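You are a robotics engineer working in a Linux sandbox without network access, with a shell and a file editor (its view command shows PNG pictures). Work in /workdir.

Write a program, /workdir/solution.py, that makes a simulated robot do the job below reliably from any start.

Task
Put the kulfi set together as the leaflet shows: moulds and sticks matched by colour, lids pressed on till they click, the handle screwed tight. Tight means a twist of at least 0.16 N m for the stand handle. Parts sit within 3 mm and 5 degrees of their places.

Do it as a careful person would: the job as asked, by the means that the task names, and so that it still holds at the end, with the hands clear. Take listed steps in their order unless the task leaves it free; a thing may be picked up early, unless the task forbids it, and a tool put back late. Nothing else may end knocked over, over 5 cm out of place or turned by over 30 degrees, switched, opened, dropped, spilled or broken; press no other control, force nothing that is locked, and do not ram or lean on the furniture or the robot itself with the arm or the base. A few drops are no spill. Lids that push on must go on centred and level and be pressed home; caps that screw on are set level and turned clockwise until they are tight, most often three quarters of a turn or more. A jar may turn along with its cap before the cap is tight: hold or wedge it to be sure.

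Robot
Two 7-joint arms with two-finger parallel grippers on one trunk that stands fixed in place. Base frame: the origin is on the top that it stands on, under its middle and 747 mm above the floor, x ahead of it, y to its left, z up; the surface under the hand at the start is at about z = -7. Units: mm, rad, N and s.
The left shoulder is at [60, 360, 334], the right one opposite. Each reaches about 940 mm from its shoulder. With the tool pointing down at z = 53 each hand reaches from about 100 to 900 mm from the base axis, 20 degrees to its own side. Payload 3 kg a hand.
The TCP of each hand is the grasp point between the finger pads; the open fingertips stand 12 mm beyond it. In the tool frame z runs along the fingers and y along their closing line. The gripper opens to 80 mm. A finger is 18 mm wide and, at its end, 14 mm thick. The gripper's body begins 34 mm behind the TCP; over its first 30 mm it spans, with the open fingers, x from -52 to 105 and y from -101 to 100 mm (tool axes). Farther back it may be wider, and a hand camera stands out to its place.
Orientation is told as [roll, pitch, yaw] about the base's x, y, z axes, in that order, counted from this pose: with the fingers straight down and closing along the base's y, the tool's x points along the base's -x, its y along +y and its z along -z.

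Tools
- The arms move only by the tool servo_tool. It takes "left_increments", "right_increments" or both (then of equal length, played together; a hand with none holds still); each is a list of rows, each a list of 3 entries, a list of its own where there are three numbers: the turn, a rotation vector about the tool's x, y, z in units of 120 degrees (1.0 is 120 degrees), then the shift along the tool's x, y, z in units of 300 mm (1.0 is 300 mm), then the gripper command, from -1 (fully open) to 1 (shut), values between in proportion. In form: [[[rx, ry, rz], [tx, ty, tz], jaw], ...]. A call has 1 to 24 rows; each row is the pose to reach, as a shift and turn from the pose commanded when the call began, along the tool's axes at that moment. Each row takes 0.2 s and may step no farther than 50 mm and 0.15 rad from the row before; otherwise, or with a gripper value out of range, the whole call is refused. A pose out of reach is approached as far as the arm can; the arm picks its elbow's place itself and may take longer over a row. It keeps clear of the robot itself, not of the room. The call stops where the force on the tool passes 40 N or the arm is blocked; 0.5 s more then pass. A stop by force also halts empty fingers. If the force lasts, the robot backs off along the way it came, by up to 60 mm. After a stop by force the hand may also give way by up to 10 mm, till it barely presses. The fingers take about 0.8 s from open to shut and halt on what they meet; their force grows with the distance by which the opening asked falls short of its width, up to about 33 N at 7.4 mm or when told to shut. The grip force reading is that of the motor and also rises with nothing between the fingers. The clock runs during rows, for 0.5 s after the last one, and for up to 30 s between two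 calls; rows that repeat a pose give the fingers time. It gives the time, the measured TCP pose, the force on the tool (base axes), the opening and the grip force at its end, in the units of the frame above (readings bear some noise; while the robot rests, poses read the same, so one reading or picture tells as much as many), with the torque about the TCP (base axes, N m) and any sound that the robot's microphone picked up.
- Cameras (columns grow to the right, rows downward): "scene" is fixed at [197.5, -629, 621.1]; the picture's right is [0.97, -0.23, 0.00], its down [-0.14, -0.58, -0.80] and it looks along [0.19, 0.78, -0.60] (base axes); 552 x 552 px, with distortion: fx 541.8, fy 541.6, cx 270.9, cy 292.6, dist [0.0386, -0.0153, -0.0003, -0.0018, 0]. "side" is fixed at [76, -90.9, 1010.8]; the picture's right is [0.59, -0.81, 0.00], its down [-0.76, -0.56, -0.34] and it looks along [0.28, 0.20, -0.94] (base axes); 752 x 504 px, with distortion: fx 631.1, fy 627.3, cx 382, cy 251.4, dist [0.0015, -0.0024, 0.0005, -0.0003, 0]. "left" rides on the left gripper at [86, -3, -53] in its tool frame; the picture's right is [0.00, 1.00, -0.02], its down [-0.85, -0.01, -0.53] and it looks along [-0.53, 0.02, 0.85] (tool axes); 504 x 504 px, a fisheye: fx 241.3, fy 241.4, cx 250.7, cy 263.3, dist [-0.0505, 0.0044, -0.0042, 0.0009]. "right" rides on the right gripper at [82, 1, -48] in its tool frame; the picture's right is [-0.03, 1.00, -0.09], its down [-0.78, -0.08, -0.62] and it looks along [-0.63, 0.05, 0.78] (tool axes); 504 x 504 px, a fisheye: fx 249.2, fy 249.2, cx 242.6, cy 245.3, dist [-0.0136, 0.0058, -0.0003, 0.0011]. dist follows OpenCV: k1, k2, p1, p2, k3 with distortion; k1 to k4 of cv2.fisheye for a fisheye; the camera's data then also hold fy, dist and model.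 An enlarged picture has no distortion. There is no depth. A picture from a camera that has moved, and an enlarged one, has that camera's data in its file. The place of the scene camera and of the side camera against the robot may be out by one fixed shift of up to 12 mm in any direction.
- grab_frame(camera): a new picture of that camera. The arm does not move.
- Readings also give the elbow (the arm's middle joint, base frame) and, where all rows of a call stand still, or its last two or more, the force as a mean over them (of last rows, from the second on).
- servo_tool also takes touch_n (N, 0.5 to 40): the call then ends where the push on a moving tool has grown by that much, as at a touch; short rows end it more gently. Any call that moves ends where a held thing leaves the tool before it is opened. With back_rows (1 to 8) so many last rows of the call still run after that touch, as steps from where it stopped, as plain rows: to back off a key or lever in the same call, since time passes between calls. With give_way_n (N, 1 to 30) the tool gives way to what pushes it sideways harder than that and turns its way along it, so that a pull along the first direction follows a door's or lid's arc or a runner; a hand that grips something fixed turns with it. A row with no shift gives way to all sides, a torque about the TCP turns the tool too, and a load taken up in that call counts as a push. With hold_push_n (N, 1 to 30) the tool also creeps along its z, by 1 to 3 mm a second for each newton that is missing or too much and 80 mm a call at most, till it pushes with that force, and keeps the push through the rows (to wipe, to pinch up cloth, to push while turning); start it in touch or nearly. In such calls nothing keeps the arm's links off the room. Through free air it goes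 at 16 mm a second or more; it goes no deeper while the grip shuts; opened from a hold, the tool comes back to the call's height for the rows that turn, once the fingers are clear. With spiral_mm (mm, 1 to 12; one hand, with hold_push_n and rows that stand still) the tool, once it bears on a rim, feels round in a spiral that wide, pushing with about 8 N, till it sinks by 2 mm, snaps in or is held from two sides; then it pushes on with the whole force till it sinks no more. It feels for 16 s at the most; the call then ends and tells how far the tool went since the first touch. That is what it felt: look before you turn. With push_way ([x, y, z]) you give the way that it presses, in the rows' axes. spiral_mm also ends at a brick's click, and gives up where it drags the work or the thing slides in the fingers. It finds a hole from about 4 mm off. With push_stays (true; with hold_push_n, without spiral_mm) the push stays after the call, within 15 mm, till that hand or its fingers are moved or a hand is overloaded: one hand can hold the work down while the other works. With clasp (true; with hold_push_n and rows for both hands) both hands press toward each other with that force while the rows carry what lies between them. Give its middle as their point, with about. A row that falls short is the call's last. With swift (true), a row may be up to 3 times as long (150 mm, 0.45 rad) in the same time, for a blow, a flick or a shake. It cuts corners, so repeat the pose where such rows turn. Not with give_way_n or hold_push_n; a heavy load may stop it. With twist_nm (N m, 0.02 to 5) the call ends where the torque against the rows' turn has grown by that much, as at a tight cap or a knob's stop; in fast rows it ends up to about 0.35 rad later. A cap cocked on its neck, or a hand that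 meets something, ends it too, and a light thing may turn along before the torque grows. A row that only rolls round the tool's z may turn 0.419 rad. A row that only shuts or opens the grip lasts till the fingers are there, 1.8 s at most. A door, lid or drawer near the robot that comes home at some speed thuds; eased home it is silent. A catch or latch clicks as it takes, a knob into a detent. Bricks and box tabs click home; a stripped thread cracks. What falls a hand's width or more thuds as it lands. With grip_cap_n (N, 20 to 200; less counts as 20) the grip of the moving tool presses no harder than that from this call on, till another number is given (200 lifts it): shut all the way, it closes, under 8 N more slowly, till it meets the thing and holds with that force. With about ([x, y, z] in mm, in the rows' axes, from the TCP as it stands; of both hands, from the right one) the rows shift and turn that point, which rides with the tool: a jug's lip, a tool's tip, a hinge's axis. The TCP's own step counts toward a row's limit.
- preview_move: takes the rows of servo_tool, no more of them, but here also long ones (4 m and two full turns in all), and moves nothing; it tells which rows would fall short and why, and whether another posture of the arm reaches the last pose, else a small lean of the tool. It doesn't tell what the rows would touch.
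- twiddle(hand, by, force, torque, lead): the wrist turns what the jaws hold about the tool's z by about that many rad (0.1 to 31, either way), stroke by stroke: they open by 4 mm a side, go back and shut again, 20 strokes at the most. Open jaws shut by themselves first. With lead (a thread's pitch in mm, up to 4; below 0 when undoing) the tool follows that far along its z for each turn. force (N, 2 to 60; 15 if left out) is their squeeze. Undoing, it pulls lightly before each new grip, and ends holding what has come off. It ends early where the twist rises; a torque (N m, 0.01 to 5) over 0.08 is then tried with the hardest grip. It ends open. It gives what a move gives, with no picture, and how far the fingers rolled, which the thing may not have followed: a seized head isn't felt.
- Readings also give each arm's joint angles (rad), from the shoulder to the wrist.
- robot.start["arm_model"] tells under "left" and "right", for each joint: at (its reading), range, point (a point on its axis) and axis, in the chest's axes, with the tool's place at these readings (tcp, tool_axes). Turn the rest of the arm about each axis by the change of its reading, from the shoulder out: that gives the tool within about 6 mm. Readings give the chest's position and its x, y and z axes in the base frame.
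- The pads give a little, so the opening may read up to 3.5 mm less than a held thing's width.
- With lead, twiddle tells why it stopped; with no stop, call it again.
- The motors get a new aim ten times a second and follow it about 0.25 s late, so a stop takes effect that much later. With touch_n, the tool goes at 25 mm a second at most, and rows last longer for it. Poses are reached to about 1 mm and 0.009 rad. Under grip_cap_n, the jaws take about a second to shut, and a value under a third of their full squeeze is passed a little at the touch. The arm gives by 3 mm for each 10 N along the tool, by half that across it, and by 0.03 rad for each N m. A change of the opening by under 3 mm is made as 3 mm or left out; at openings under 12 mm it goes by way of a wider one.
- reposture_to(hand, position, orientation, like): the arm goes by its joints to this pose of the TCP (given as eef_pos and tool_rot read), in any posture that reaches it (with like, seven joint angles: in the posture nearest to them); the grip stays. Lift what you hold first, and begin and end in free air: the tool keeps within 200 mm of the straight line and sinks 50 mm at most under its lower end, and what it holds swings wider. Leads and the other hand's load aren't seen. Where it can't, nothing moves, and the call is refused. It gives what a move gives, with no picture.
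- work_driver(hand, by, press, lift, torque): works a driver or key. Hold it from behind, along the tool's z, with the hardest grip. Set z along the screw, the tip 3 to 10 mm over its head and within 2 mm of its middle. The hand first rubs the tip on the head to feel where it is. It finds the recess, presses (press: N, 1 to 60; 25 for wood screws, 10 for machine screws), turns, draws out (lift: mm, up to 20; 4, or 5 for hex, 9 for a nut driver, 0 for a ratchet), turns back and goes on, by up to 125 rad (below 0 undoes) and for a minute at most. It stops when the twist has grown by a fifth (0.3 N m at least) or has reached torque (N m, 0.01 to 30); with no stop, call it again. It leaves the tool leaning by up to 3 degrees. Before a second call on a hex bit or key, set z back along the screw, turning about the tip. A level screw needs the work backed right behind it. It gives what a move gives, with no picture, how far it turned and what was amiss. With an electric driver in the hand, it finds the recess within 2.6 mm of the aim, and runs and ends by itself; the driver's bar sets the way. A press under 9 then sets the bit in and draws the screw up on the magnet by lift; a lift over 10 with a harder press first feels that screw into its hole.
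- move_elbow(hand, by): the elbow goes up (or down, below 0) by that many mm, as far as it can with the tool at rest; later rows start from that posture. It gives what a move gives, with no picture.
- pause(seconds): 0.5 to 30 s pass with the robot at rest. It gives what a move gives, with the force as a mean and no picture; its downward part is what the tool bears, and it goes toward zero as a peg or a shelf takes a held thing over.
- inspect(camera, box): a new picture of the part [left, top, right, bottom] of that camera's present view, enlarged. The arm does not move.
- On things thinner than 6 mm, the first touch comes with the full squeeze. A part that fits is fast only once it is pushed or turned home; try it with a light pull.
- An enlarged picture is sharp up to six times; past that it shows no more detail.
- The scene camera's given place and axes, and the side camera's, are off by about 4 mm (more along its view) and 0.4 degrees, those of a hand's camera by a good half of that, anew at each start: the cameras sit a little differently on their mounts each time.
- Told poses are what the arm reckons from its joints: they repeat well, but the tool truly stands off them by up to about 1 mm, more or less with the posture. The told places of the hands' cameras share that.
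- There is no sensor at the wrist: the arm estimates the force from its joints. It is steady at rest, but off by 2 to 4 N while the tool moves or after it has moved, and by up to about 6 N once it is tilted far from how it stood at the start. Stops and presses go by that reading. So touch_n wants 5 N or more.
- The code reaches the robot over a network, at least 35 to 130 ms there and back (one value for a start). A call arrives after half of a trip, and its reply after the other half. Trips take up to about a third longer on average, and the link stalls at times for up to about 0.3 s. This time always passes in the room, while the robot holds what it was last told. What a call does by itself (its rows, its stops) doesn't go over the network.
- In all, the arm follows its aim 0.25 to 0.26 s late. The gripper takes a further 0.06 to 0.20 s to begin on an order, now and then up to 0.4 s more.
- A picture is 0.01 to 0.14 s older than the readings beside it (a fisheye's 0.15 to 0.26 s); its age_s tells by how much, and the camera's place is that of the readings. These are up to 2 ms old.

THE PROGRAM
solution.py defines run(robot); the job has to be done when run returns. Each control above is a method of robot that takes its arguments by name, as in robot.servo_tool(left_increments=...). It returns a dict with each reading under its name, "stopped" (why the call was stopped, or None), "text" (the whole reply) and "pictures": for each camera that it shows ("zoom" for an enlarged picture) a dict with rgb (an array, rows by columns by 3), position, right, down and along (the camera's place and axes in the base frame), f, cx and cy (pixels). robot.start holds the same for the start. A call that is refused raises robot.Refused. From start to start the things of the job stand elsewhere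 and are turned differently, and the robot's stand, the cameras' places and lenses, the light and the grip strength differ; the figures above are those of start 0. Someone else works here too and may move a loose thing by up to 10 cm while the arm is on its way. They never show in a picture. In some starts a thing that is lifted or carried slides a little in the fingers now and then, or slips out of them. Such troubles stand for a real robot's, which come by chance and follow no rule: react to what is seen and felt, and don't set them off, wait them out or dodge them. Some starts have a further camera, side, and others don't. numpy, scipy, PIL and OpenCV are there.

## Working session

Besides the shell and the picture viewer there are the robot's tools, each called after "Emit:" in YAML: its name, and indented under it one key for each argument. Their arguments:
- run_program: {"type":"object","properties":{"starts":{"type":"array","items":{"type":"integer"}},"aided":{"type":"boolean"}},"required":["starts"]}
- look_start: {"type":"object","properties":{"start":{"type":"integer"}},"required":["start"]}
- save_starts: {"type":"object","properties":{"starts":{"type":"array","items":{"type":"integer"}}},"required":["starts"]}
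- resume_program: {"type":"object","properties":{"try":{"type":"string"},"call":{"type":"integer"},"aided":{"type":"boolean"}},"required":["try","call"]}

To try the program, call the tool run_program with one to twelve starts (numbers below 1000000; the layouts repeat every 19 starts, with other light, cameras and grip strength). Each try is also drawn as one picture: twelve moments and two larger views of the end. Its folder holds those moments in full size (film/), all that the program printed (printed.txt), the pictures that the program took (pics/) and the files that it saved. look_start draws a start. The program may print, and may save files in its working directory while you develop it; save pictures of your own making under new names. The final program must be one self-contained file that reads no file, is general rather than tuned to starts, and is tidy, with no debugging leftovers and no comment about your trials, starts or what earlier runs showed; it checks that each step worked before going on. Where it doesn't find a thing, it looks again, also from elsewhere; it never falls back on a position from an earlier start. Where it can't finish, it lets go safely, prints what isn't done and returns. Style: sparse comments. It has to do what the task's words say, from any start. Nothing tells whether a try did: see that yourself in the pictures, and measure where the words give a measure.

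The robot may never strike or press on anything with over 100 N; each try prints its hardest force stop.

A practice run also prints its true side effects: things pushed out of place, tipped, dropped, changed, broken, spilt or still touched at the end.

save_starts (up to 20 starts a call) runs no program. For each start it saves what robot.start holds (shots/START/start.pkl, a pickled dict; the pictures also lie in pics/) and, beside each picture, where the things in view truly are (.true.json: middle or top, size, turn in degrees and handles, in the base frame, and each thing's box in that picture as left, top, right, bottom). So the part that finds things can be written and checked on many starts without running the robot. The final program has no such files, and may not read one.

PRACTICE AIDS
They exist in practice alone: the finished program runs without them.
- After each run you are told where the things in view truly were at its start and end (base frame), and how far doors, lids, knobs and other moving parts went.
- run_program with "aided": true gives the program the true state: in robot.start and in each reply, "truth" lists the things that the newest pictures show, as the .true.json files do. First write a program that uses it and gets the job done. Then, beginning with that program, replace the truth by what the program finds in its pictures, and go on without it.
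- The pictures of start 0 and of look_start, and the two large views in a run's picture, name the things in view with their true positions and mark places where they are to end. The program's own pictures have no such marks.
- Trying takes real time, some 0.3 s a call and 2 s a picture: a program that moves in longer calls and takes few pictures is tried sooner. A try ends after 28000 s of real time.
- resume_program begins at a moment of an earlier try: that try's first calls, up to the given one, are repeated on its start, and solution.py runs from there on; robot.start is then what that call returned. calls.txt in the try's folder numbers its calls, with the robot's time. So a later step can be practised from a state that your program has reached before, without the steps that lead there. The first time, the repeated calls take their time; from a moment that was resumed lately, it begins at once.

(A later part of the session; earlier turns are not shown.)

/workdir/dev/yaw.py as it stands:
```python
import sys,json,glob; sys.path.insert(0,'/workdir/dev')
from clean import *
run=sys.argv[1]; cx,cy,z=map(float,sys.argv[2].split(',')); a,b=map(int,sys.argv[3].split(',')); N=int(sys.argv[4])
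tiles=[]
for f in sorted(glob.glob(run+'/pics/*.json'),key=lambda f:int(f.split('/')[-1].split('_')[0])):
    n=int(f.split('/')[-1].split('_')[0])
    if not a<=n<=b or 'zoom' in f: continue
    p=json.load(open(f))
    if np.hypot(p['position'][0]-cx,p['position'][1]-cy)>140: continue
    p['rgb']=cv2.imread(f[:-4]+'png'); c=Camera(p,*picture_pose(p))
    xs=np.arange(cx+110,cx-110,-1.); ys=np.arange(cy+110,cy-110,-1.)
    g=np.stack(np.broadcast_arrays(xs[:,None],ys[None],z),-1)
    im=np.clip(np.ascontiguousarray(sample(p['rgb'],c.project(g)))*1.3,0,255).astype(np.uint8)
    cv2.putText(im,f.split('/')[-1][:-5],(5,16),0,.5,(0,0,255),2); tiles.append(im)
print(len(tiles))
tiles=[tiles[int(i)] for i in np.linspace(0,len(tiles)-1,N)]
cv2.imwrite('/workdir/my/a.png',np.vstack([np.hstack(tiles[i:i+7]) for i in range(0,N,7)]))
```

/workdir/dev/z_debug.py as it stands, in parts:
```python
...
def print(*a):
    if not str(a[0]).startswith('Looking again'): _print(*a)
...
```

Emit:
run_program:
  starts: [1030,1031,1032,1033,1034,1035,1036,1037,1038,1039]

```text
start 1030: the program ran to its end; ended at 1514 s after 857 calls; force stops 0; side effects: none; picture: runs/060_start1030/film.png
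truly, at the start (base frame, mm): kulfi stand middle [344.0, 177.0, 33.0], turned -79.0 degrees; yellow kulfi mould middle [350.0, 485.0, 36.0], turned -142.0 degrees; yellow kulfi stick middle [427.0, -8.0, 53.0], turned -85.0 degrees; green kulfi mould middle [299.0, 455.0, 36.0], turned 88.0 degrees; green kulfi stick middle [435.0, -94.0, 53.0], turned -85.0 degrees; pink kulfi mould middle [403.0, 546.0, 36.0], turned -86.0 degrees; pink kulfi stick middle [423.0, 34.0, 53.0], turned -85.0 degrees; yellow kulfi mould middle [352.0, 385.0, 36.0], turned -94.0 degrees; yellow kulfi stick middle [440.0, -137.0, 53.0], turned -85.0 degrees; green kulfi mould middle [296.0, 380.0, 36.0], turned 94.0 degrees; green kulfi stick middle [444.0, -180.0, 53.0], turned -85.0 degrees; pink kulfi mould middle [303.0, 543.0, 36.0], turned 140.0 degrees; pink kulfi stick middle [431.0, -52.0, 53.0], turned -85.0 degrees; stand handle middle [461.0, 432.0, 41.0], turned 49.0 degrees; mould lid middle [334.0, -58.0, 4.0], turned -169.0 degrees; mould lid middle [246.0, -3.0, 4.0], turned 179.0 degrees
truly, at the end (base frame, mm): kulfi stand middle [343.0, 176.0, 33.0], turned -82.0 degrees; yellow kulfi mould middle [352.0, 115.0, 40.0], turned 173.0 degrees; yellow kulfi stick middle [333.0, 239.0, 72.0], turned -67.0 degrees; green kulfi mould middle [401.0, 152.0, 40.0], turned 55.0 degrees; green kulfi stick middle [402.0, 152.0, 72.0], turned -85.0 degrees; pink kulfi mould middle [295.0, 137.0, 40.0], turned 72.0 degrees; pink kulfi stick middle [392.0, 215.0, 72.0], turned -65.0 degrees; yellow kulfi mould middle [334.0, 238.0, 40.0], turned -81.0 degrees; yellow kulfi stick middle [352.0, 114.0, 72.0], turned -85.0 degrees; green kulfi mould middle [285.0, 199.0,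 40.0], turned -41.0 degrees; green kulfi stick middle [286.0, 199.0, 72.0], turned 22.0 degrees; pink kulfi mould middle [391.0, 215.0, 40.0], turned 177.0 degrees; pink kulfi stick middle [295.0, 137.0, 72.0], turned 65.0 degrees; stand handle middle [343.0, 176.0, 111.0], turned 57.0 degrees; mould lid middle [391.0, 215.0, 82.0], turned -139.0 degrees; mould lid middle [334.0, 238.0, 82.0], turned -175.0 degrees
The kulfi set is assembled.

start 1031: the program ran to its end; ended at 1430 s after 883 calls; force stops 0; side effects: none; picture: runs/060_start1031/film.png
truly, at the start (base frame, mm): kulfi stand middle [344.0, 122.0, 41.0], turned -79.0 degrees; yellow kulfi mould middle [200.0, 494.0, 44.0], turned -131.0 degrees; yellow kulfi stick middle [437.0, -87.0, 59.0], turned -91.0 degrees; green kulfi mould middle [333.0, 401.0, 44.0], turned 39.0 degrees; green kulfi stick middle [439.0, -171.0, 59.0], turned -91.0 degrees; pink kulfi mould middle [236.0, 395.0, 44.0], turned -34.0 degrees; pink kulfi stick middle [438.0, -46.0, 59.0], turned -91.0 degrees; yellow kulfi mould middle [317.0, 308.0, 44.0], turned 80.0 degrees; yellow kulfi stick middle [436.0, -212.0, 59.0], turned -91.0 degrees; green kulfi mould middle [289.0, 470.0, 44.0], turned -45.0 degrees; green kulfi stick middle [436.0, -255.0, 59.0], turned -91.0 degrees; pink kulfi mould middle [226.0, 287.0, 44.0], turned 78.0 degrees; pink kulfi stick middle [438.0, -128.0, 59.0], turned -91.0 degrees; stand handle middle [394.0, 371.0, 49.0], turned -118.0 degrees; mould lid middle [361.0, -163.0, 12.0], turned 86.0 degrees; mould lid middle [263.0, -40.0, 12.0], turned -12.0 degrees
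truly, at the end (base frame, mm): kulfi stand middle [344.0, 123.0, 41.0], turned -79.0 degrees; yellow kulfi mould middle [355.0, 63.0, 48.0], turned 139.0 degrees; yellow kulfi stick middle [333.0, 182.0, 79.0], turned -72.0 degrees; green kulfi mould middle [401.0, 103.0, 48.0], turned 54.0 degrees; green kulfi stick middle [401.0, 102.0, 79.0], turned -45.0 degrees; pink kulfi mould middle [389.0, 163.0, 48.0], turned 17.0 degrees; pink kulfi stick middle [297.0, 83.0, 79.0], turned -150.0 degrees; yellow kulfi mould middle [332.0, 182.0, 48.0], turned 157.0 degrees; yellow kulfi stick middle [355.0, 63.0, 79.0], turned -149.0 degrees; green kulfi mould middle [287.0, 143.0, 48.0], turned 160.0 degrees; green kulfi stick middle [287.0, 143.0, 79.0], turned -13.0 degrees; pink kulfi mould middle [297.0, 83.0, 48.0], turned 34.0 degrees; pink kulfi stick middle [390.0, 163.0, 79.0], turned -91.0 degrees; stand handle middle [344.0, 123.0, 116.0], turned 101.0 degrees; mould lid middle [401.0, 103.0, 88.0], turned 50.0 degrees; mould lid middle [389.0, 163.0, 88.0], turned -4.0 degrees
The kulfi set is assembled.

start 1032: the program ran to its end; ended at 2126 s after 1217 calls; force stops 0; side effects: none; picture: runs/060_start1032/film.png
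truly, at the start (base frame, mm): kulfi stand middle [358.0, -22.0, 37.0], turned -97.0 degrees; yellow kulfi mould middle [274.0, -391.0, 40.0], turned 89.0 degrees; yellow kulfi stick middle [464.0, 355.0, 58.0], turned -86.0 degrees; green kulfi mould middle [342.0, -410.0, 40.0], turned 87.0 degrees; green kulfi stick middle [470.0, 262.0, 58.0], turned -86.0 degrees; pink kulfi mould middle [297.0, -217.0, 40.0], turned 127.0 degrees; pink kulfi stick middle [460.0, 402.0, 58.0], turned -86.0 degrees; yellow kulfi mould middle [362.0, -193.0, 40.0], turned -107.0 degrees; yellow kulfi stick middle [473.0, 215.0, 58.0], turned -86.0 degrees; green kulfi mould middle [258.0, -327.0, 40.0], turned -10.0 degrees; green kulfi stick middle [477.0, 168.0, 58.0], turned -86.0 degrees; pink kulfi mould middle [330.0, -278.0, 40.0], turned -117.0 degrees; pink kulfi stick middle [467.0, 308.0, 58.0], turned -86.0 degrees; stand handle middle [455.0, -342.0, 45.0], turned -118.0 degrees; mould lid middle [377.0, 276.0, 4.0], turned -3.0 degrees; mould lid middle [249.0, 353.0, 4.0], turned -169.0 degrees
truly, at the end (base frame, mm): kulfi stand middle [277.0, -13.0, 37.0], turned -97.0 degrees; yellow kulfi mould middle [269.0, -80.0, 44.0], turned 105.0 degrees; yellow kulfi stick middle [284.0, 56.0, 79.0], turned -138.0 degrees; green kulfi mould middle [331.0, -54.0, 44.0], turned 108.0 degrees; green kulfi stick middle [222.0, 27.0, 79.0], turned -66.0 degrees; pink kulfi mould middle [215.0, -40.0, 44.0], turned 171.0 degrees; pink kulfi stick middle [215.0, -40.0, 79.0], turned 38.0 degrees; yellow kulfi mould middle [285.0, 55.0, 44.0], turned -92.0 degrees; yellow kulfi stick middle [270.0, -80.0, 79.0], turned -173.0 degrees; green kulfi mould middle [222.0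, 28.0, 44.0], turned 50.0 degrees; green kulfi stick middle [330.0, -54.0, 79.0], turned -105.0 degrees; pink kulfi mould middle [340.0, 13.0, 44.0], turned 175.0 degrees; pink kulfi stick middle [340.0, 14.0, 79.0], turned -51.0 degrees; stand handle middle [277.0, -13.0, 121.0], turned 124.0 degrees; mould lid middle [331.0, -54.0, 90.0], turned -56.0 degrees; mould lid middle [340.0, 13.0, 90.0], turned 33.0 degrees
Looking again: the white lid slipped out of the fingers.
Looking again: the white lid is not where it was.
The kulfi set is assembled.

start 1033: the program ran to its end; ended at 1840 s after 1088 calls; force stops 0; side effects: none; picture: runs/060_start1033/film.png
truly, at the start (base frame, mm): kulfi stand middle [386.0, 187.0, 43.0], turned -101.0 degrees; yellow kulfi mould middle [391.0, 540.0, 46.0], turned 178.0 degrees; yellow kulfi stick middle [455.0, -30.0, 63.0], turned -92.0 degrees; green kulfi mould middle [373.0, 349.0, 46.0], turned 119.0 degrees; green kulfi stick middle [449.0, -121.0, 63.0], turned -92.0 degrees; pink kulfi mould middle [418.0, 451.0, 46.0], turned -107.0 degrees; pink kulfi stick middle [456.0, 15.0, 63.0], turned -92.0 degrees; yellow kulfi mould middle [293.0, 344.0, 46.0], turned -110.0 degrees; yellow kulfi stick middle [449.0, -166.0, 63.0], turned -92.0 degrees; green kulfi mould middle [309.0, 412.0, 46.0], turned -69.0 degrees; green kulfi stick middle [447.0, -213.0, 63.0], turned -92.0 degrees; pink kulfi mould middle [318.0, 551.0, 46.0], turned -90.0 degrees; pink kulfi stick middle [453.0, -74.0, 63.0], turned -92.0 degrees; stand handle middle [460.0, 393.0, 51.0], turned -85.0 degrees; mould lid middle [390.0, -86.0, 11.0], turned -65.0 degrees; mould lid middle [252.0, 4.0, 11.0],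 turned -39.0 degrees
truly, at the end (base frame, mm): kulfi stand middle [386.0, 187.0, 43.0], turned -102.0 degrees; yellow kulfi mould middle [373.0, 122.0, 50.0], turned 6.0 degrees; yellow kulfi stick middle [399.0, 253.0, 84.0], turned -83.0 degrees; green kulfi mould middle [436.0, 143.0, 50.0], turned 36.0 degrees; green kulfi stick middle [437.0, 143.0, 84.0], turned -50.0 degrees; pink kulfi mould middle [449.0, 208.0, 50.0], turned -151.0 degrees; pink kulfi stick middle [448.0, 208.0, 84.0], turned -83.0 degrees; yellow kulfi mould middle [399.0, 253.0, 50.0], turned -36.0 degrees; yellow kulfi stick middle [373.0, 122.0, 84.0], turned -110.0 degrees; green kulfi mould middle [336.0, 231.0, 50.0], turned 86.0 degrees; green kulfi stick middle [336.0, 231.0, 84.0], turned -9.0 degrees; pink kulfi mould middle [322.0, 166.0, 50.0], turned 179.0 degrees; pink kulfi stick middle [322.0, 167.0, 84.0], turned 32.0 degrees; stand handle middle [386.0, 187.0, 125.0], turned -154.0 degrees; mould lid middle [336.0, 231.0, 94.0], turned -135.0 degrees; mould lid middle [449.0, 208.0, 94.0], turned -52.0 degrees
Looking again: the green mould does not go in.
Looking again: the pink mould is not where it was.
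The kulfi set is assembled.

start 1034: the program ran to its end; ended at 1529 s after 903 calls; force stops 0; side effects: none; picture: runs/060_start1034/film.png
truly, at the start (base frame, mm): kulfi stand middle [338.0, 164.0, 43.0], turned -103.0 degrees; yellow kulfi mould middle [372.0, 440.0, 46.0], turned -113.0 degrees; yellow kulfi stick middle [458.0, -45.0, 63.0], turned -89.0 degrees; green kulfi mould middle [304.0, 569.0, 46.0], turned 165.0 degrees; green kulfi stick middle [456.0, -135.0, 63.0], turned -89.0 degrees; pink kulfi mould middle [430.0, 520.0, 46.0], turned -21.0 degrees; pink kulfi stick middle [456.0, 0.0, 63.0], turned -89.0 degrees; yellow kulfi mould middle [305.0, 467.0, 46.0], turned 15.0 degrees; yellow kulfi stick middle [459.0, -181.0, 63.0], turned -89.0 degrees; green kulfi mould middle [360.0, 351.0, 46.0], turned 44.0 degrees; green kulfi stick middle [460.0, -227.0, 63.0], turned -89.0 degrees; pink kulfi mould middle [264.0, 362.0, 46.0], turned 76.0 degrees; pink kulfi stick middle [457.0, -88.0, 63.0], turned -89.0 degrees; stand handle middle [456.0, 379.0, 51.0], turned 148.0 degrees; mould lid middle [360.0, -95.0, 11.0], turned 160.0 degrees; mould lid middle [250.0, -32.0, 11.0], turned -68.0 degrees
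truly, at the end (base frame, mm): kulfi stand middle [338.0, 164.0, 43.0], turned -104.0 degrees; yellow kulfi mould middle [322.0, 101.0, 50.0], turned 171.0 degrees; yellow kulfi stick middle [354.0, 228.0, 84.0], turned -95.0 degrees; green kulfi mould middle [386.0, 119.0, 50.0], turned 150.0 degrees; green kulfi stick middle [289.0, 210.0, 84.0], turned -35.0 degrees; pink kulfi mould middle [401.0, 183.0, 50.0], turned -74.0 degrees; pink kulfi stick middle [401.0, 184.0, 84.0], turned -150.0 degrees; yellow kulfi mould middle [353.0, 228.0, 50.0], turned -7.0 degrees; yellow kulfi stick middle [322.0, 100.0, 84.0], turned 90.0 degrees; green kulfi mould middle [289.0, 210.0, 50.0], turned -14.0 degrees; green kulfi stick middle [386.0, 120.0, 84.0], turned -105.0 degrees; pink kulfi mould middle [275.0, 146.0, 50.0], turned -15.0 degrees; pink kulfi stick middle [275.0, 146.0, 84.0], turned 36.0 degrees; stand handle middle [338.0, 164.0, 125.0], turned 98.0 degrees; mould lid middle [401.0, 183.0, 94.0], turned 175.0 degrees; mould lid middle [353.0, 228.0, 94.0], turned -82.0 degrees
Looking again: the fingers missed the green mould.
The kulfi set is assembled.

start 1035: the program ran to its end; ended at 1589 s after 908 calls; force stops 0; side effects: none; picture: runs/060_start1035/film.png
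truly, at the start (base frame, mm): kulfi stand middle [363.0, 182.0, 43.0], turned -85.0 degrees; yellow kulfi mould middle [400.0, 576.0, 46.0], turned 39.0 degrees; yellow kulfi stick middle [443.0, -37.0, 63.0], turned -88.0 degrees; green kulfi mould middle [272.0, 498.0, 46.0], turned -31.0 degrees; green kulfi stick middle [449.0, -127.0, 63.0], turned -88.0 degrees; pink kulfi mould middle [303.0, 571.0, 46.0], turned -135.0 degrees; pink kulfi stick middle [442.0, 7.0, 63.0], turned -88.0 degrees; yellow kulfi mould middle [284.0, 383.0, 46.0], turned 90.0 degrees; yellow kulfi stick middle [448.0, -171.0, 63.0], turned -88.0 degrees; green kulfi mould middle [373.0, 458.0, 46.0], turned 114.0 degrees; green kulfi stick middle [452.0, -217.0, 63.0], turned -88.0 degrees; pink kulfi mould middle [367.0, 389.0, 46.0], turned -138.0 degrees; pink kulfi stick middle [446.0, -80.0, 63.0], turned -88.0 degrees; stand handle middle [471.0, 406.0, 51.0], turned -96.0 degrees; mould lid middle [350.0, -121.0, 12.0], turned -9.0 degrees; mould lid middle [243.0, -5.0, 12.0], turned 104.0 degrees
truly, at the end (base frame, mm): kulfi stand middle [364.0, 183.0, 43.0], turned -85.0 degrees; yellow kulfi mould middle [369.0, 118.0, 50.0], turned -50.0 degrees; yellow kulfi stick middle [357.0, 248.0, 84.0], turned -80.0 degrees; green kulfi mould middle [304.0, 210.0, 50.0], turned 13.0 degrees; green kulfi stick middle [304.0, 210.0, 84.0], turned -10.0 degrees; pink kulfi mould middle [418.0, 221.0, 50.0], turned -174.0 degrees; pink kulfi stick middle [418.0, 222.0, 84.0], turned -128.0 degrees; yellow kulfi mould middle [357.0, 248.0, 50.0], turned 103.0 degrees; yellow kulfi stick middle [369.0, 117.0, 84.0], turned -89.0 degrees; green kulfi mould middle [423.0,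 157.0, 50.0], turned 17.0 degrees; green kulfi stick middle [423.0, 157.0, 84.0], turned -93.0 degrees; pink kulfi mould middle [310.0, 145.0, 50.0], turned 139.0 degrees; pink kulfi stick middle [310.0, 144.0, 84.0], turned 61.0 degrees; stand handle middle [364.0, 183.0, 124.0], turned -48.0 degrees; mould lid middle [418.0, 221.0, 94.0], turned 30.0 degrees; mould lid middle [357.0, 248.0, 94.0], turned 108.0 degrees
Looking again: the yellow mould is not where it was.
The kulfi set is assembled.

start 1036: the program ran to its end; ended at 1558 s after 908 calls; force stops 0; side effects: none; picture: runs/060_start1036/film.png
truly, at the start (base frame, mm): kulfi stand middle [319.0, 206.0, 42.0], turned -100.0 degrees; yellow kulfi mould middle [218.0, 425.0, 45.0], turned -51.0 degrees; yellow kulfi stick middle [461.0, 3.0, 63.0], turned -88.0 degrees; green kulfi mould middle [241.0, 594.0, 45.0], turned 37.0 degrees; green kulfi stick middle [464.0, -92.0, 63.0], turned -88.0 degrees; pink kulfi mould middle [310.0, 519.0, 45.0], turned 117.0 degrees; pink kulfi stick middle [459.0, 50.0, 63.0], turned -88.0 degrees; yellow kulfi mould middle [298.0, 449.0, 45.0], turned -11.0 degrees; yellow kulfi stick middle [466.0, -139.0, 63.0], turned -88.0 degrees; green kulfi mould middle [220.0, 529.0, 45.0], turned 75.0 degrees; green kulfi stick middle [467.0, -187.0, 63.0], turned -88.0 degrees; pink kulfi mould middle [327.0, 592.0, 45.0], turned -72.0 degrees; pink kulfi stick middle [462.0, -45.0, 63.0], turned -88.0 degrees; stand handle middle [411.0, 473.0, 50.0], turned -106.0 degrees; mould lid middle [329.0, -63.0, 9.0], turned 37.0 degrees; mould lid middle [239.0, 1.0, 9.0], turned 152.0 degrees
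truly, at the end (base frame, mm): kulfi stand middle [319.0, 206.0, 42.0], turned -100.0 degrees; yellow kulfi mould middle [331.0, 273.0, 49.0], turned 33.0 degrees; yellow kulfi stick middle [308.0, 138.0, 84.0], turned -22.0 degrees; green kulfi mould middle [372.0, 161.0, 49.0], turned -96.0 degrees; green kulfi stick middle [371.0, 162.0, 84.0], turned -20.0 degrees; pink kulfi mould middle [254.0, 181.0, 49.0], turned -48.0 degrees; pink kulfi stick middle [254.0, 182.0, 84.0], turned -58.0 degrees; yellow kulfi mould middle [307.0, 138.0, 49.0], turned 162.0 degrees; yellow kulfi stick middle [330.0, 274.0, 84.0], turned -82.0 degrees; green kulfi mould middle [267.0, 249.0, 49.0], turned 22.0 degrees; green kulfi stick middle [267.0, 250.0, 84.0], turned -3.0 degrees; pink kulfi mould middle [383.0, 229.0, 49.0], turned -130.0 degrees; pink kulfi stick middle [382.0, 229.0, 84.0], turned -75.0 degrees; stand handle middle [319.0, 206.0, 127.0], turned -96.0 degrees; mould lid middle [331.0, 273.0, 95.0], turned 47.0 degrees; mould lid middle [267.0, 249.0, 95.0], turned -164.0 degrees
The kulfi set is assembled.

start 1037: the program ran to its end; ended at 1830 s after 1070 calls; force stops 0; side effects: none; picture: runs/060_start1037/film.png
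truly, at the start (base frame, mm): kulfi stand middle [353.0, 92.0, 41.0], turned -71.0 degrees; yellow kulfi mould middle [311.0, 350.0, 44.0], turned 109.0 degrees; yellow kulfi stick middle [436.0, -124.0, 61.0], turned -93.0 degrees; green kulfi mould middle [338.0, 292.0, 44.0], turned -8.0 degrees; green kulfi stick middle [432.0, -216.0, 61.0], turned -93.0 degrees; pink kulfi mould middle [251.0, 297.0, 44.0], turned -101.0 degrees; pink kulfi stick middle [438.0, -79.0, 61.0], turned -93.0 degrees; yellow kulfi mould middle [226.0, 379.0, 44.0], turned -25.0 degrees; yellow kulfi stick middle [430.0, -262.0, 61.0], turned -93.0 degrees; green kulfi mould middle [378.0, 443.0, 44.0], turned -98.0 degrees; green kulfi stick middle [428.0, -308.0, 61.0], turned -93.0 degrees; pink kulfi mould middle [255.0, 487.0, 44.0], turned 119.0 degrees; pink kulfi stick middle [434.0, -170.0, 61.0], turned -93.0 degrees; stand handle middle [458.0, 304.0, 49.0], turned -171.0 degrees; mould lid middle [356.0, -162.0, 9.0], turned -167.0 degrees; mould lid middle [234.0, -90.0, 9.0], turned 134.0 degrees
truly, at the end (base frame, mm): kulfi stand middle [353.0, 93.0, 41.0], turned -71.0 degrees; yellow kulfi mould middle [331.0, 156.0, 48.0], turned 167.0 degrees; yellow kulfi stick middle [374.0, 31.0, 82.0], turned -79.0 degrees; green kulfi mould middle [288.0, 106.0, 48.0], turned -121.0 degrees; green kulfi stick middle [418.0, 78.0, 82.0], turned -112.0 degrees; pink kulfi mould middle [397.0, 142.0, 48.0], turned -18.0 degrees; pink kulfi stick middle [310.0, 43.0, 82.0], turned 159.0 degrees; yellow kulfi mould middle [375.0, 30.0, 48.0], turned -107.0 degrees; yellow kulfi stick middle [332.0, 155.0, 82.0], turned 0.0 degrees; green kulfi mould middle [418.0,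 79.0, 48.0], turned -82.0 degrees; green kulfi stick middle [289.0, 107.0, 82.0], turned 92.0 degrees; pink kulfi mould middle [310.0, 43.0, 48.0], turned 7.0 degrees; pink kulfi stick middle [397.0, 143.0, 82.0], turned -60.0 degrees; stand handle middle [353.0, 93.0, 123.0], turned -45.0 degrees; mould lid middle [331.0, 156.0, 93.0], turned -103.0 degrees; mould lid middle [418.0, 79.0, 93.0], turned 158.0 degrees
Looking again: the left arm fell short.
Looking again: the pink stick slipped out of the fingers.
The kulfi set is assembled.

start 1038: the program ran to its end; ended at 1462 s after 895 calls; force stops 0; side effects: none; picture: runs/060_start1038/film.png
truly, at the start (base frame, mm): kulfi stand middle [386.0, 130.0, 34.0], turned -89.0 degrees; yellow kulfi mould middle [371.0, -29.0, 37.0], turned 92.0 degrees; yellow kulfi stick middle [539.0, 465.0, 52.0], turned -100.0 degrees; green kulfi mould middle [368.0, -218.0, 37.0], turned 99.0 degrees; green kulfi stick middle [525.0, 385.0, 52.0], turned -100.0 degrees; pink kulfi mould middle [276.0, -210.0, 37.0], turned 48.0 degrees; pink kulfi stick middle [546.0, 506.0, 52.0], turned -100.0 degrees; yellow kulfi mould middle [289.0, -37.0, 37.0], turned -145.0 degrees; yellow kulfi stick middle [519.0, 344.0, 52.0], turned -100.0 degrees; green kulfi mould middle [345.0, -136.0, 37.0], turned -163.0 degrees; green kulfi stick middle [512.0, 304.0, 52.0], turned -100.0 degrees; pink kulfi mould middle [283.0, -136.0, 37.0], turned -43.0 degrees; pink kulfi stick middle [533.0, 424.0, 52.0], turned -100.0 degrees; stand handle middle [432.0, -182.0, 42.0], turned -148.0 degrees; mould lid middle [439.0, 401.0, 5.0], turned -38.0 degrees; mould lid middle [377.0, 519.0, 5.0], turned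 -109.0 degrees
truly, at the end (base frame, mm): kulfi stand middle [386.0, 130.0, 34.0], turned -89.0 degrees; yellow kulfi mould middle [386.0, 189.0, 40.0], turned 174.0 degrees; yellow kulfi stick middle [388.0, 70.0, 70.0], turned 117.0 degrees; green kulfi mould middle [333.0, 159.0, 40.0], turned -97.0 degrees; green kulfi stick middle [437.0, 100.0, 70.0], turned -79.0 degrees; pink kulfi mould middle [335.0, 99.0, 40.0], turned -57.0 degrees; pink kulfi stick middle [438.0, 159.0, 70.0], turned -135.0 degrees; yellow kulfi mould middle [387.0, 70.0, 40.0], turned 152.0 degrees; yellow kulfi stick middle [387.0, 190.0, 70.0], turned -42.0 degrees; green kulfi mould middle [437.0, 100.0, 40.0], turned -171.0 degrees; green kulfi stick middle [334.0, 159.0, 70.0], turned 48.0 degrees; pink kulfi mould middle [438.0, 159.0, 40.0], turned -12.0 degrees; pink kulfi stick middle [334.0, 99.0, 70.0], turned -143.0 degrees; stand handle middle [386.0, 130.0, 107.0], turned -164.0 degrees; mould lid middle [437.0, 100.0, 80.0], turned -97.0 degrees; mould lid middle [335.0, 99.0, 80.0], turned 47.0 degrees
The kulfi set is assembled.

start 1039: the program ran to its end; ended at 1779 s after 1001 calls; force stops 0; side effects: none; picture: runs/060_start1039/film.png
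truly, at the start (base frame, mm): kulfi stand middle [313.0, 197.0, 39.0], turned -79.0 degrees; yellow kulfi mould middle [312.0, 465.0, 42.0], turned 65.0 degrees; yellow kulfi stick middle [459.0, -6.0, 60.0], turned -84.0 degrees; green kulfi mould middle [232.0, 471.0, 42.0], turned 11.0 degrees; green kulfi stick middle [468.0, -99.0, 60.0], turned -84.0 degrees; pink kulfi mould middle [214.0, 390.0, 42.0], turned -171.0 degrees; pink kulfi stick middle [454.0, 41.0, 60.0], turned -84.0 degrees; yellow kulfi mould middle [303.0, 389.0, 42.0], turned -49.0 degrees; yellow kulfi stick middle [472.0, -146.0, 60.0], turned -84.0 degrees; green kulfi mould middle [217.0, 572.0, 42.0], turned -19.0 degrees; green kulfi stick middle [477.0, -192.0, 60.0], turned -84.0 degrees; pink kulfi mould middle [284.0, 564.0, 42.0], turned 116.0 degrees; pink kulfi stick middle [463.0, -52.0, 60.0], turned -84.0 degrees; stand handle middle [411.0, 466.0, 48.0], turned 132.0 degrees; mould lid middle [379.0, -76.0, 7.0], turned 51.0 degrees; mould lid middle [252.0, 16.0, 7.0], turned -73.0 degrees
truly, at the end (base frame, mm): kulfi stand middle [313.0, 197.0, 39.0], turned -79.0 degrees; yellow kulfi mould middle [325.0, 131.0, 47.0], turned 6.0 degrees; yellow kulfi stick middle [301.0, 265.0, 82.0], turned -55.0 degrees; green kulfi mould middle [250.0, 220.0, 47.0], turned -13.0 degrees; green kulfi stick middle [250.0, 221.0, 82.0], turned -8.0 degrees; pink kulfi mould middle [262.0, 152.0, 47.0], turned 99.0 degrees; pink kulfi stick middle [262.0, 152.0, 82.0], turned 83.0 degrees; yellow kulfi mould middle [301.0, 265.0, 47.0], turned -50.0 degrees; yellow kulfi stick middle [326.0, 130.0, 82.0], turned -124.0 degrees; green kulfi mould middle [377.0, 176.0, 47.0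], turned -108.0 degrees; green kulfi stick middle [377.0, 177.0, 82.0], turned -93.0 degrees; pink kulfi mould middle [366.0, 241.0, 47.0], turned 78.0 degrees; pink kulfi stick middle [366.0, 241.0, 82.0], turned -128.0 degrees; stand handle middle [313.0, 197.0, 124.0], turned -53.0 degrees; mould lid middle [301.0, 265.0, 92.0], turned 165.0 degrees; mould lid middle [366.0, 241.0, 92.0], turned -60.0 degrees
Looking again: the green mould is not where it was.
The kulfi set is assembled.
```

```bash
cd /workdir; python - <<'E'
import cv2,glob,numpy as np
T=[]
for s in range(1030,1040):
    fs=sorted([f for f in glob.glob(f'runs/060_start{s}/pics/*.png') if 'zoom' not in f],key=lambda f:int(f.split('/')[-1].split('_')[0]))
    im=cv2.resize(cv2.imread(fs[-1])[0:440,32:472],(380,380)); im=np.clip(im*1.3,0,255).astype(np.uint8); cv2.putText(im,str(s),(5,18),0,.6,(0,0,255),2); T.append(im)
cv2.imwrite('my/b.png',np.vstack([np.hstack(T[:5]),np.hstack(T[5:])]))
E
python dev/yaw.py runs/060_start1032 320,-20,60 171,1500 21
```

```text
46
```

View /workdir/my/b.png

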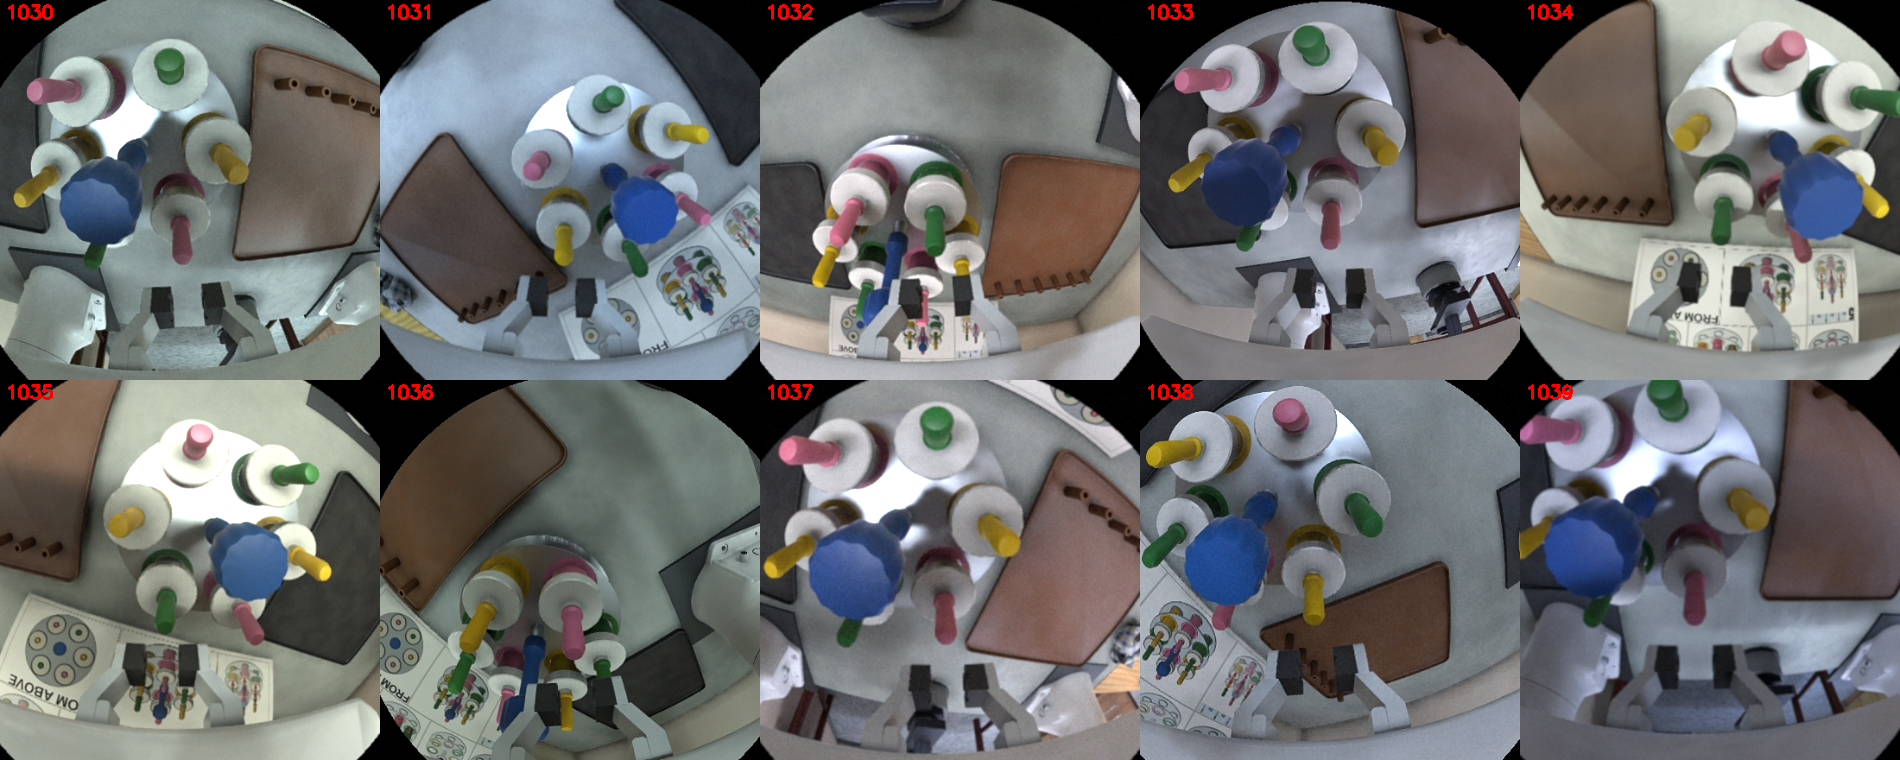

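View /workdir/my/a.png

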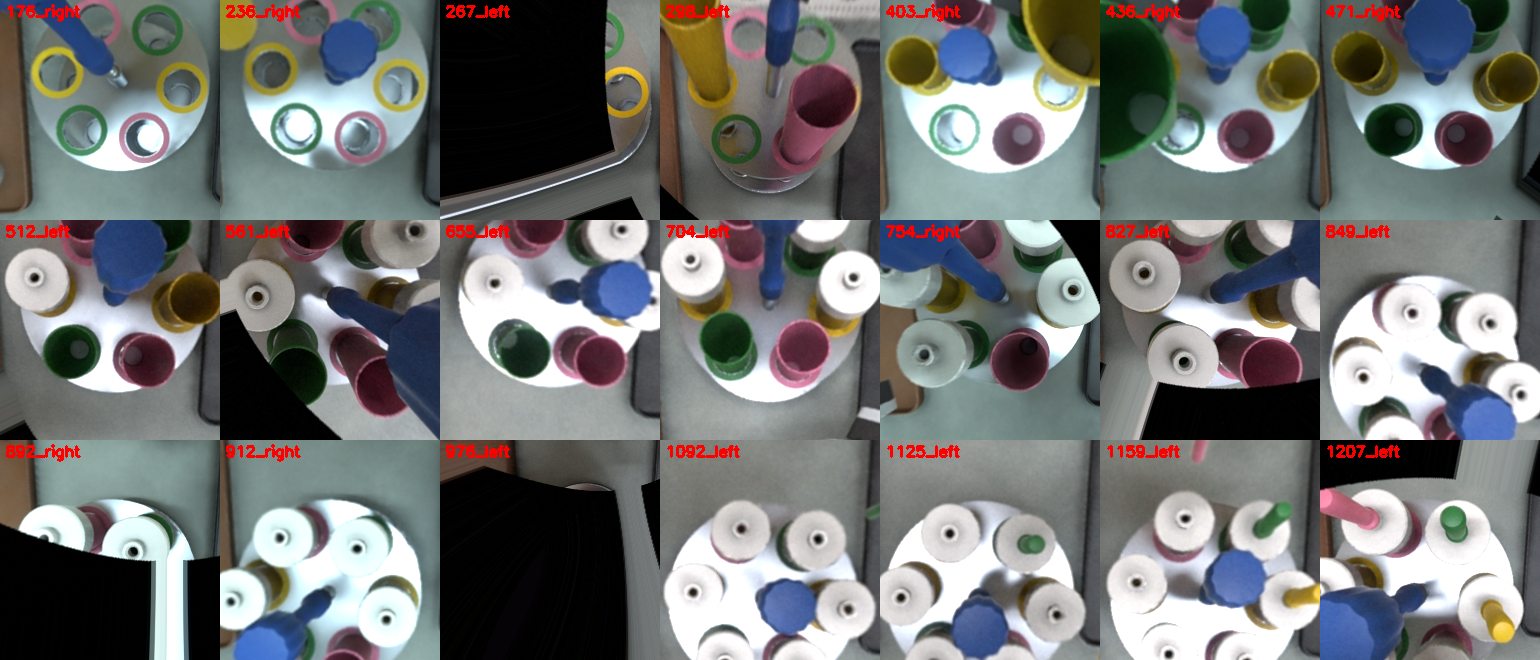

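```bash
cd /workdir && cmp solution.py final_v4.py && cmp solution.py runs/060_start1030/solution.py && echo "solution.py is the file tried in 060"; sed -n '/def rearrange/,/def shove/p;/def carry_stand/,/def hand_over/p' solution.py; python - <<'E'
import cv2,glob,numpy as np
n=lambda f:int(f.split('/')[-1].split('_')[0])
fs=[f for f in sorted(glob.glob('runs/060_start1032/pics/*.png'),key=n) if 827<=n(f)<=880 and 'zoom' not in f]
print([f.split('/')[-1] for f in fs])
T=[]
for f in fs[:5]:
    im=np.clip(cv2.resize(cv2.imread(f),(380,380))*1.2,0,255).astype(np.uint8); cv2.putText(im,f.split('/')[-1][:-4],(5,18),0,.6,(0,0,255),2); T.append(im)
cv2.imwrite('my/c.png',np.hstack(T))
E
```

```text
solution.py is the file tried in 060
    def rearrange(self, plan):
        """Moves something along the table, and looks where it has got to."""
        arm = plan.arm
        self.failures.append((arm, plan.start))
        self.tried[type(plan), len(self.secured)] += 1
        self.bring(arm, plan.start.place, plan.start.axes)
        {Shove: self.shove, Drag: self.drag, Relocation: self.carry_stand}[type(plan)](arm, plan)
        arm.move(arm.place + 50 * UP, step=15)
        self.survey()

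    def shove(self, arm, plan):
    def carry_stand(self, arm, plan):
        """Carries the stand, just clear of the table, to another place."""
        width = side_grip(plan.part, 0, 0.0).width
        arm.set_jaws(width + GRASP_PLAY)
        self.locate_stand(arm, arm.look(), 4)
        place = plan.start.place + (self.stand.foot - plan.part.foot) * [1, 1, 0]
        arm.move(np.r_[place[:2], arm.place[2]])
        if arm.feel(place, gentle=4) and arm.place[2] > place[2] + 4:
            raise Trouble("the hand met something above the stand")
        arm.set_jaws(0)
        if abs(arm.width - width) < 5:
            arm.move(arm.place + 6 * UP, step=3)
            arm.feel(arm.place + plan.stroke, 10)
            arm.feel(arm.place - 7 * UP, 12, gentle=7)
        arm.set_jaws(width + GRASP_PLAY)

    def hand_over(self, giver):
['827_left.png', '835_left.png', '849_left.png', '854_left.png', '859_left.png', '868_right.png', '873_right.png', '878_right.png']
```

View /workdir/my/c.png

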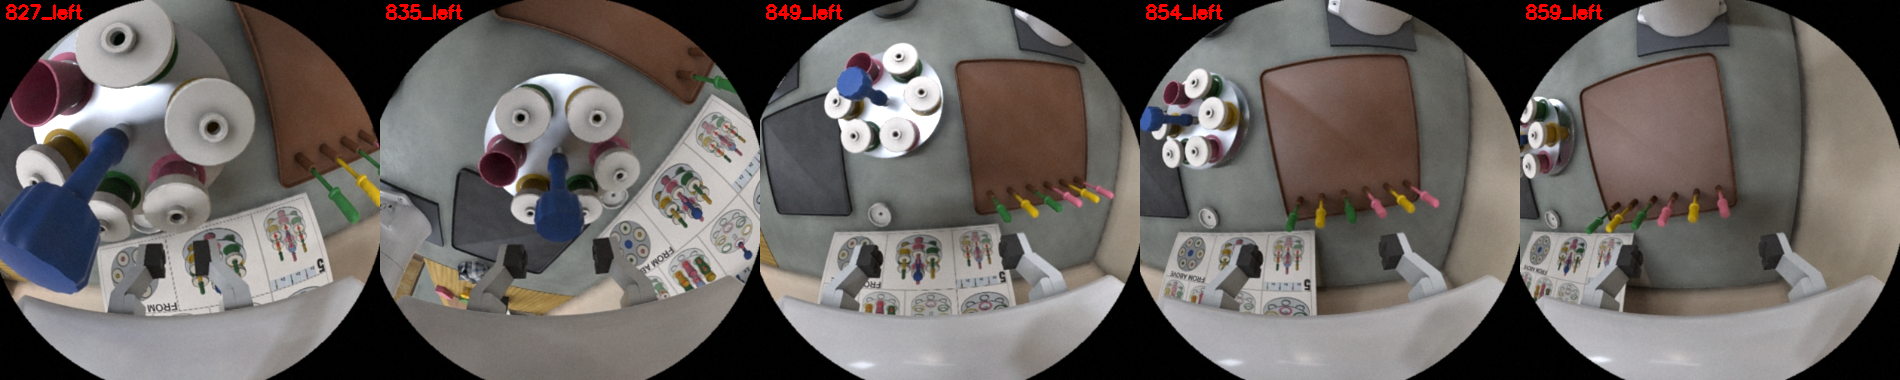

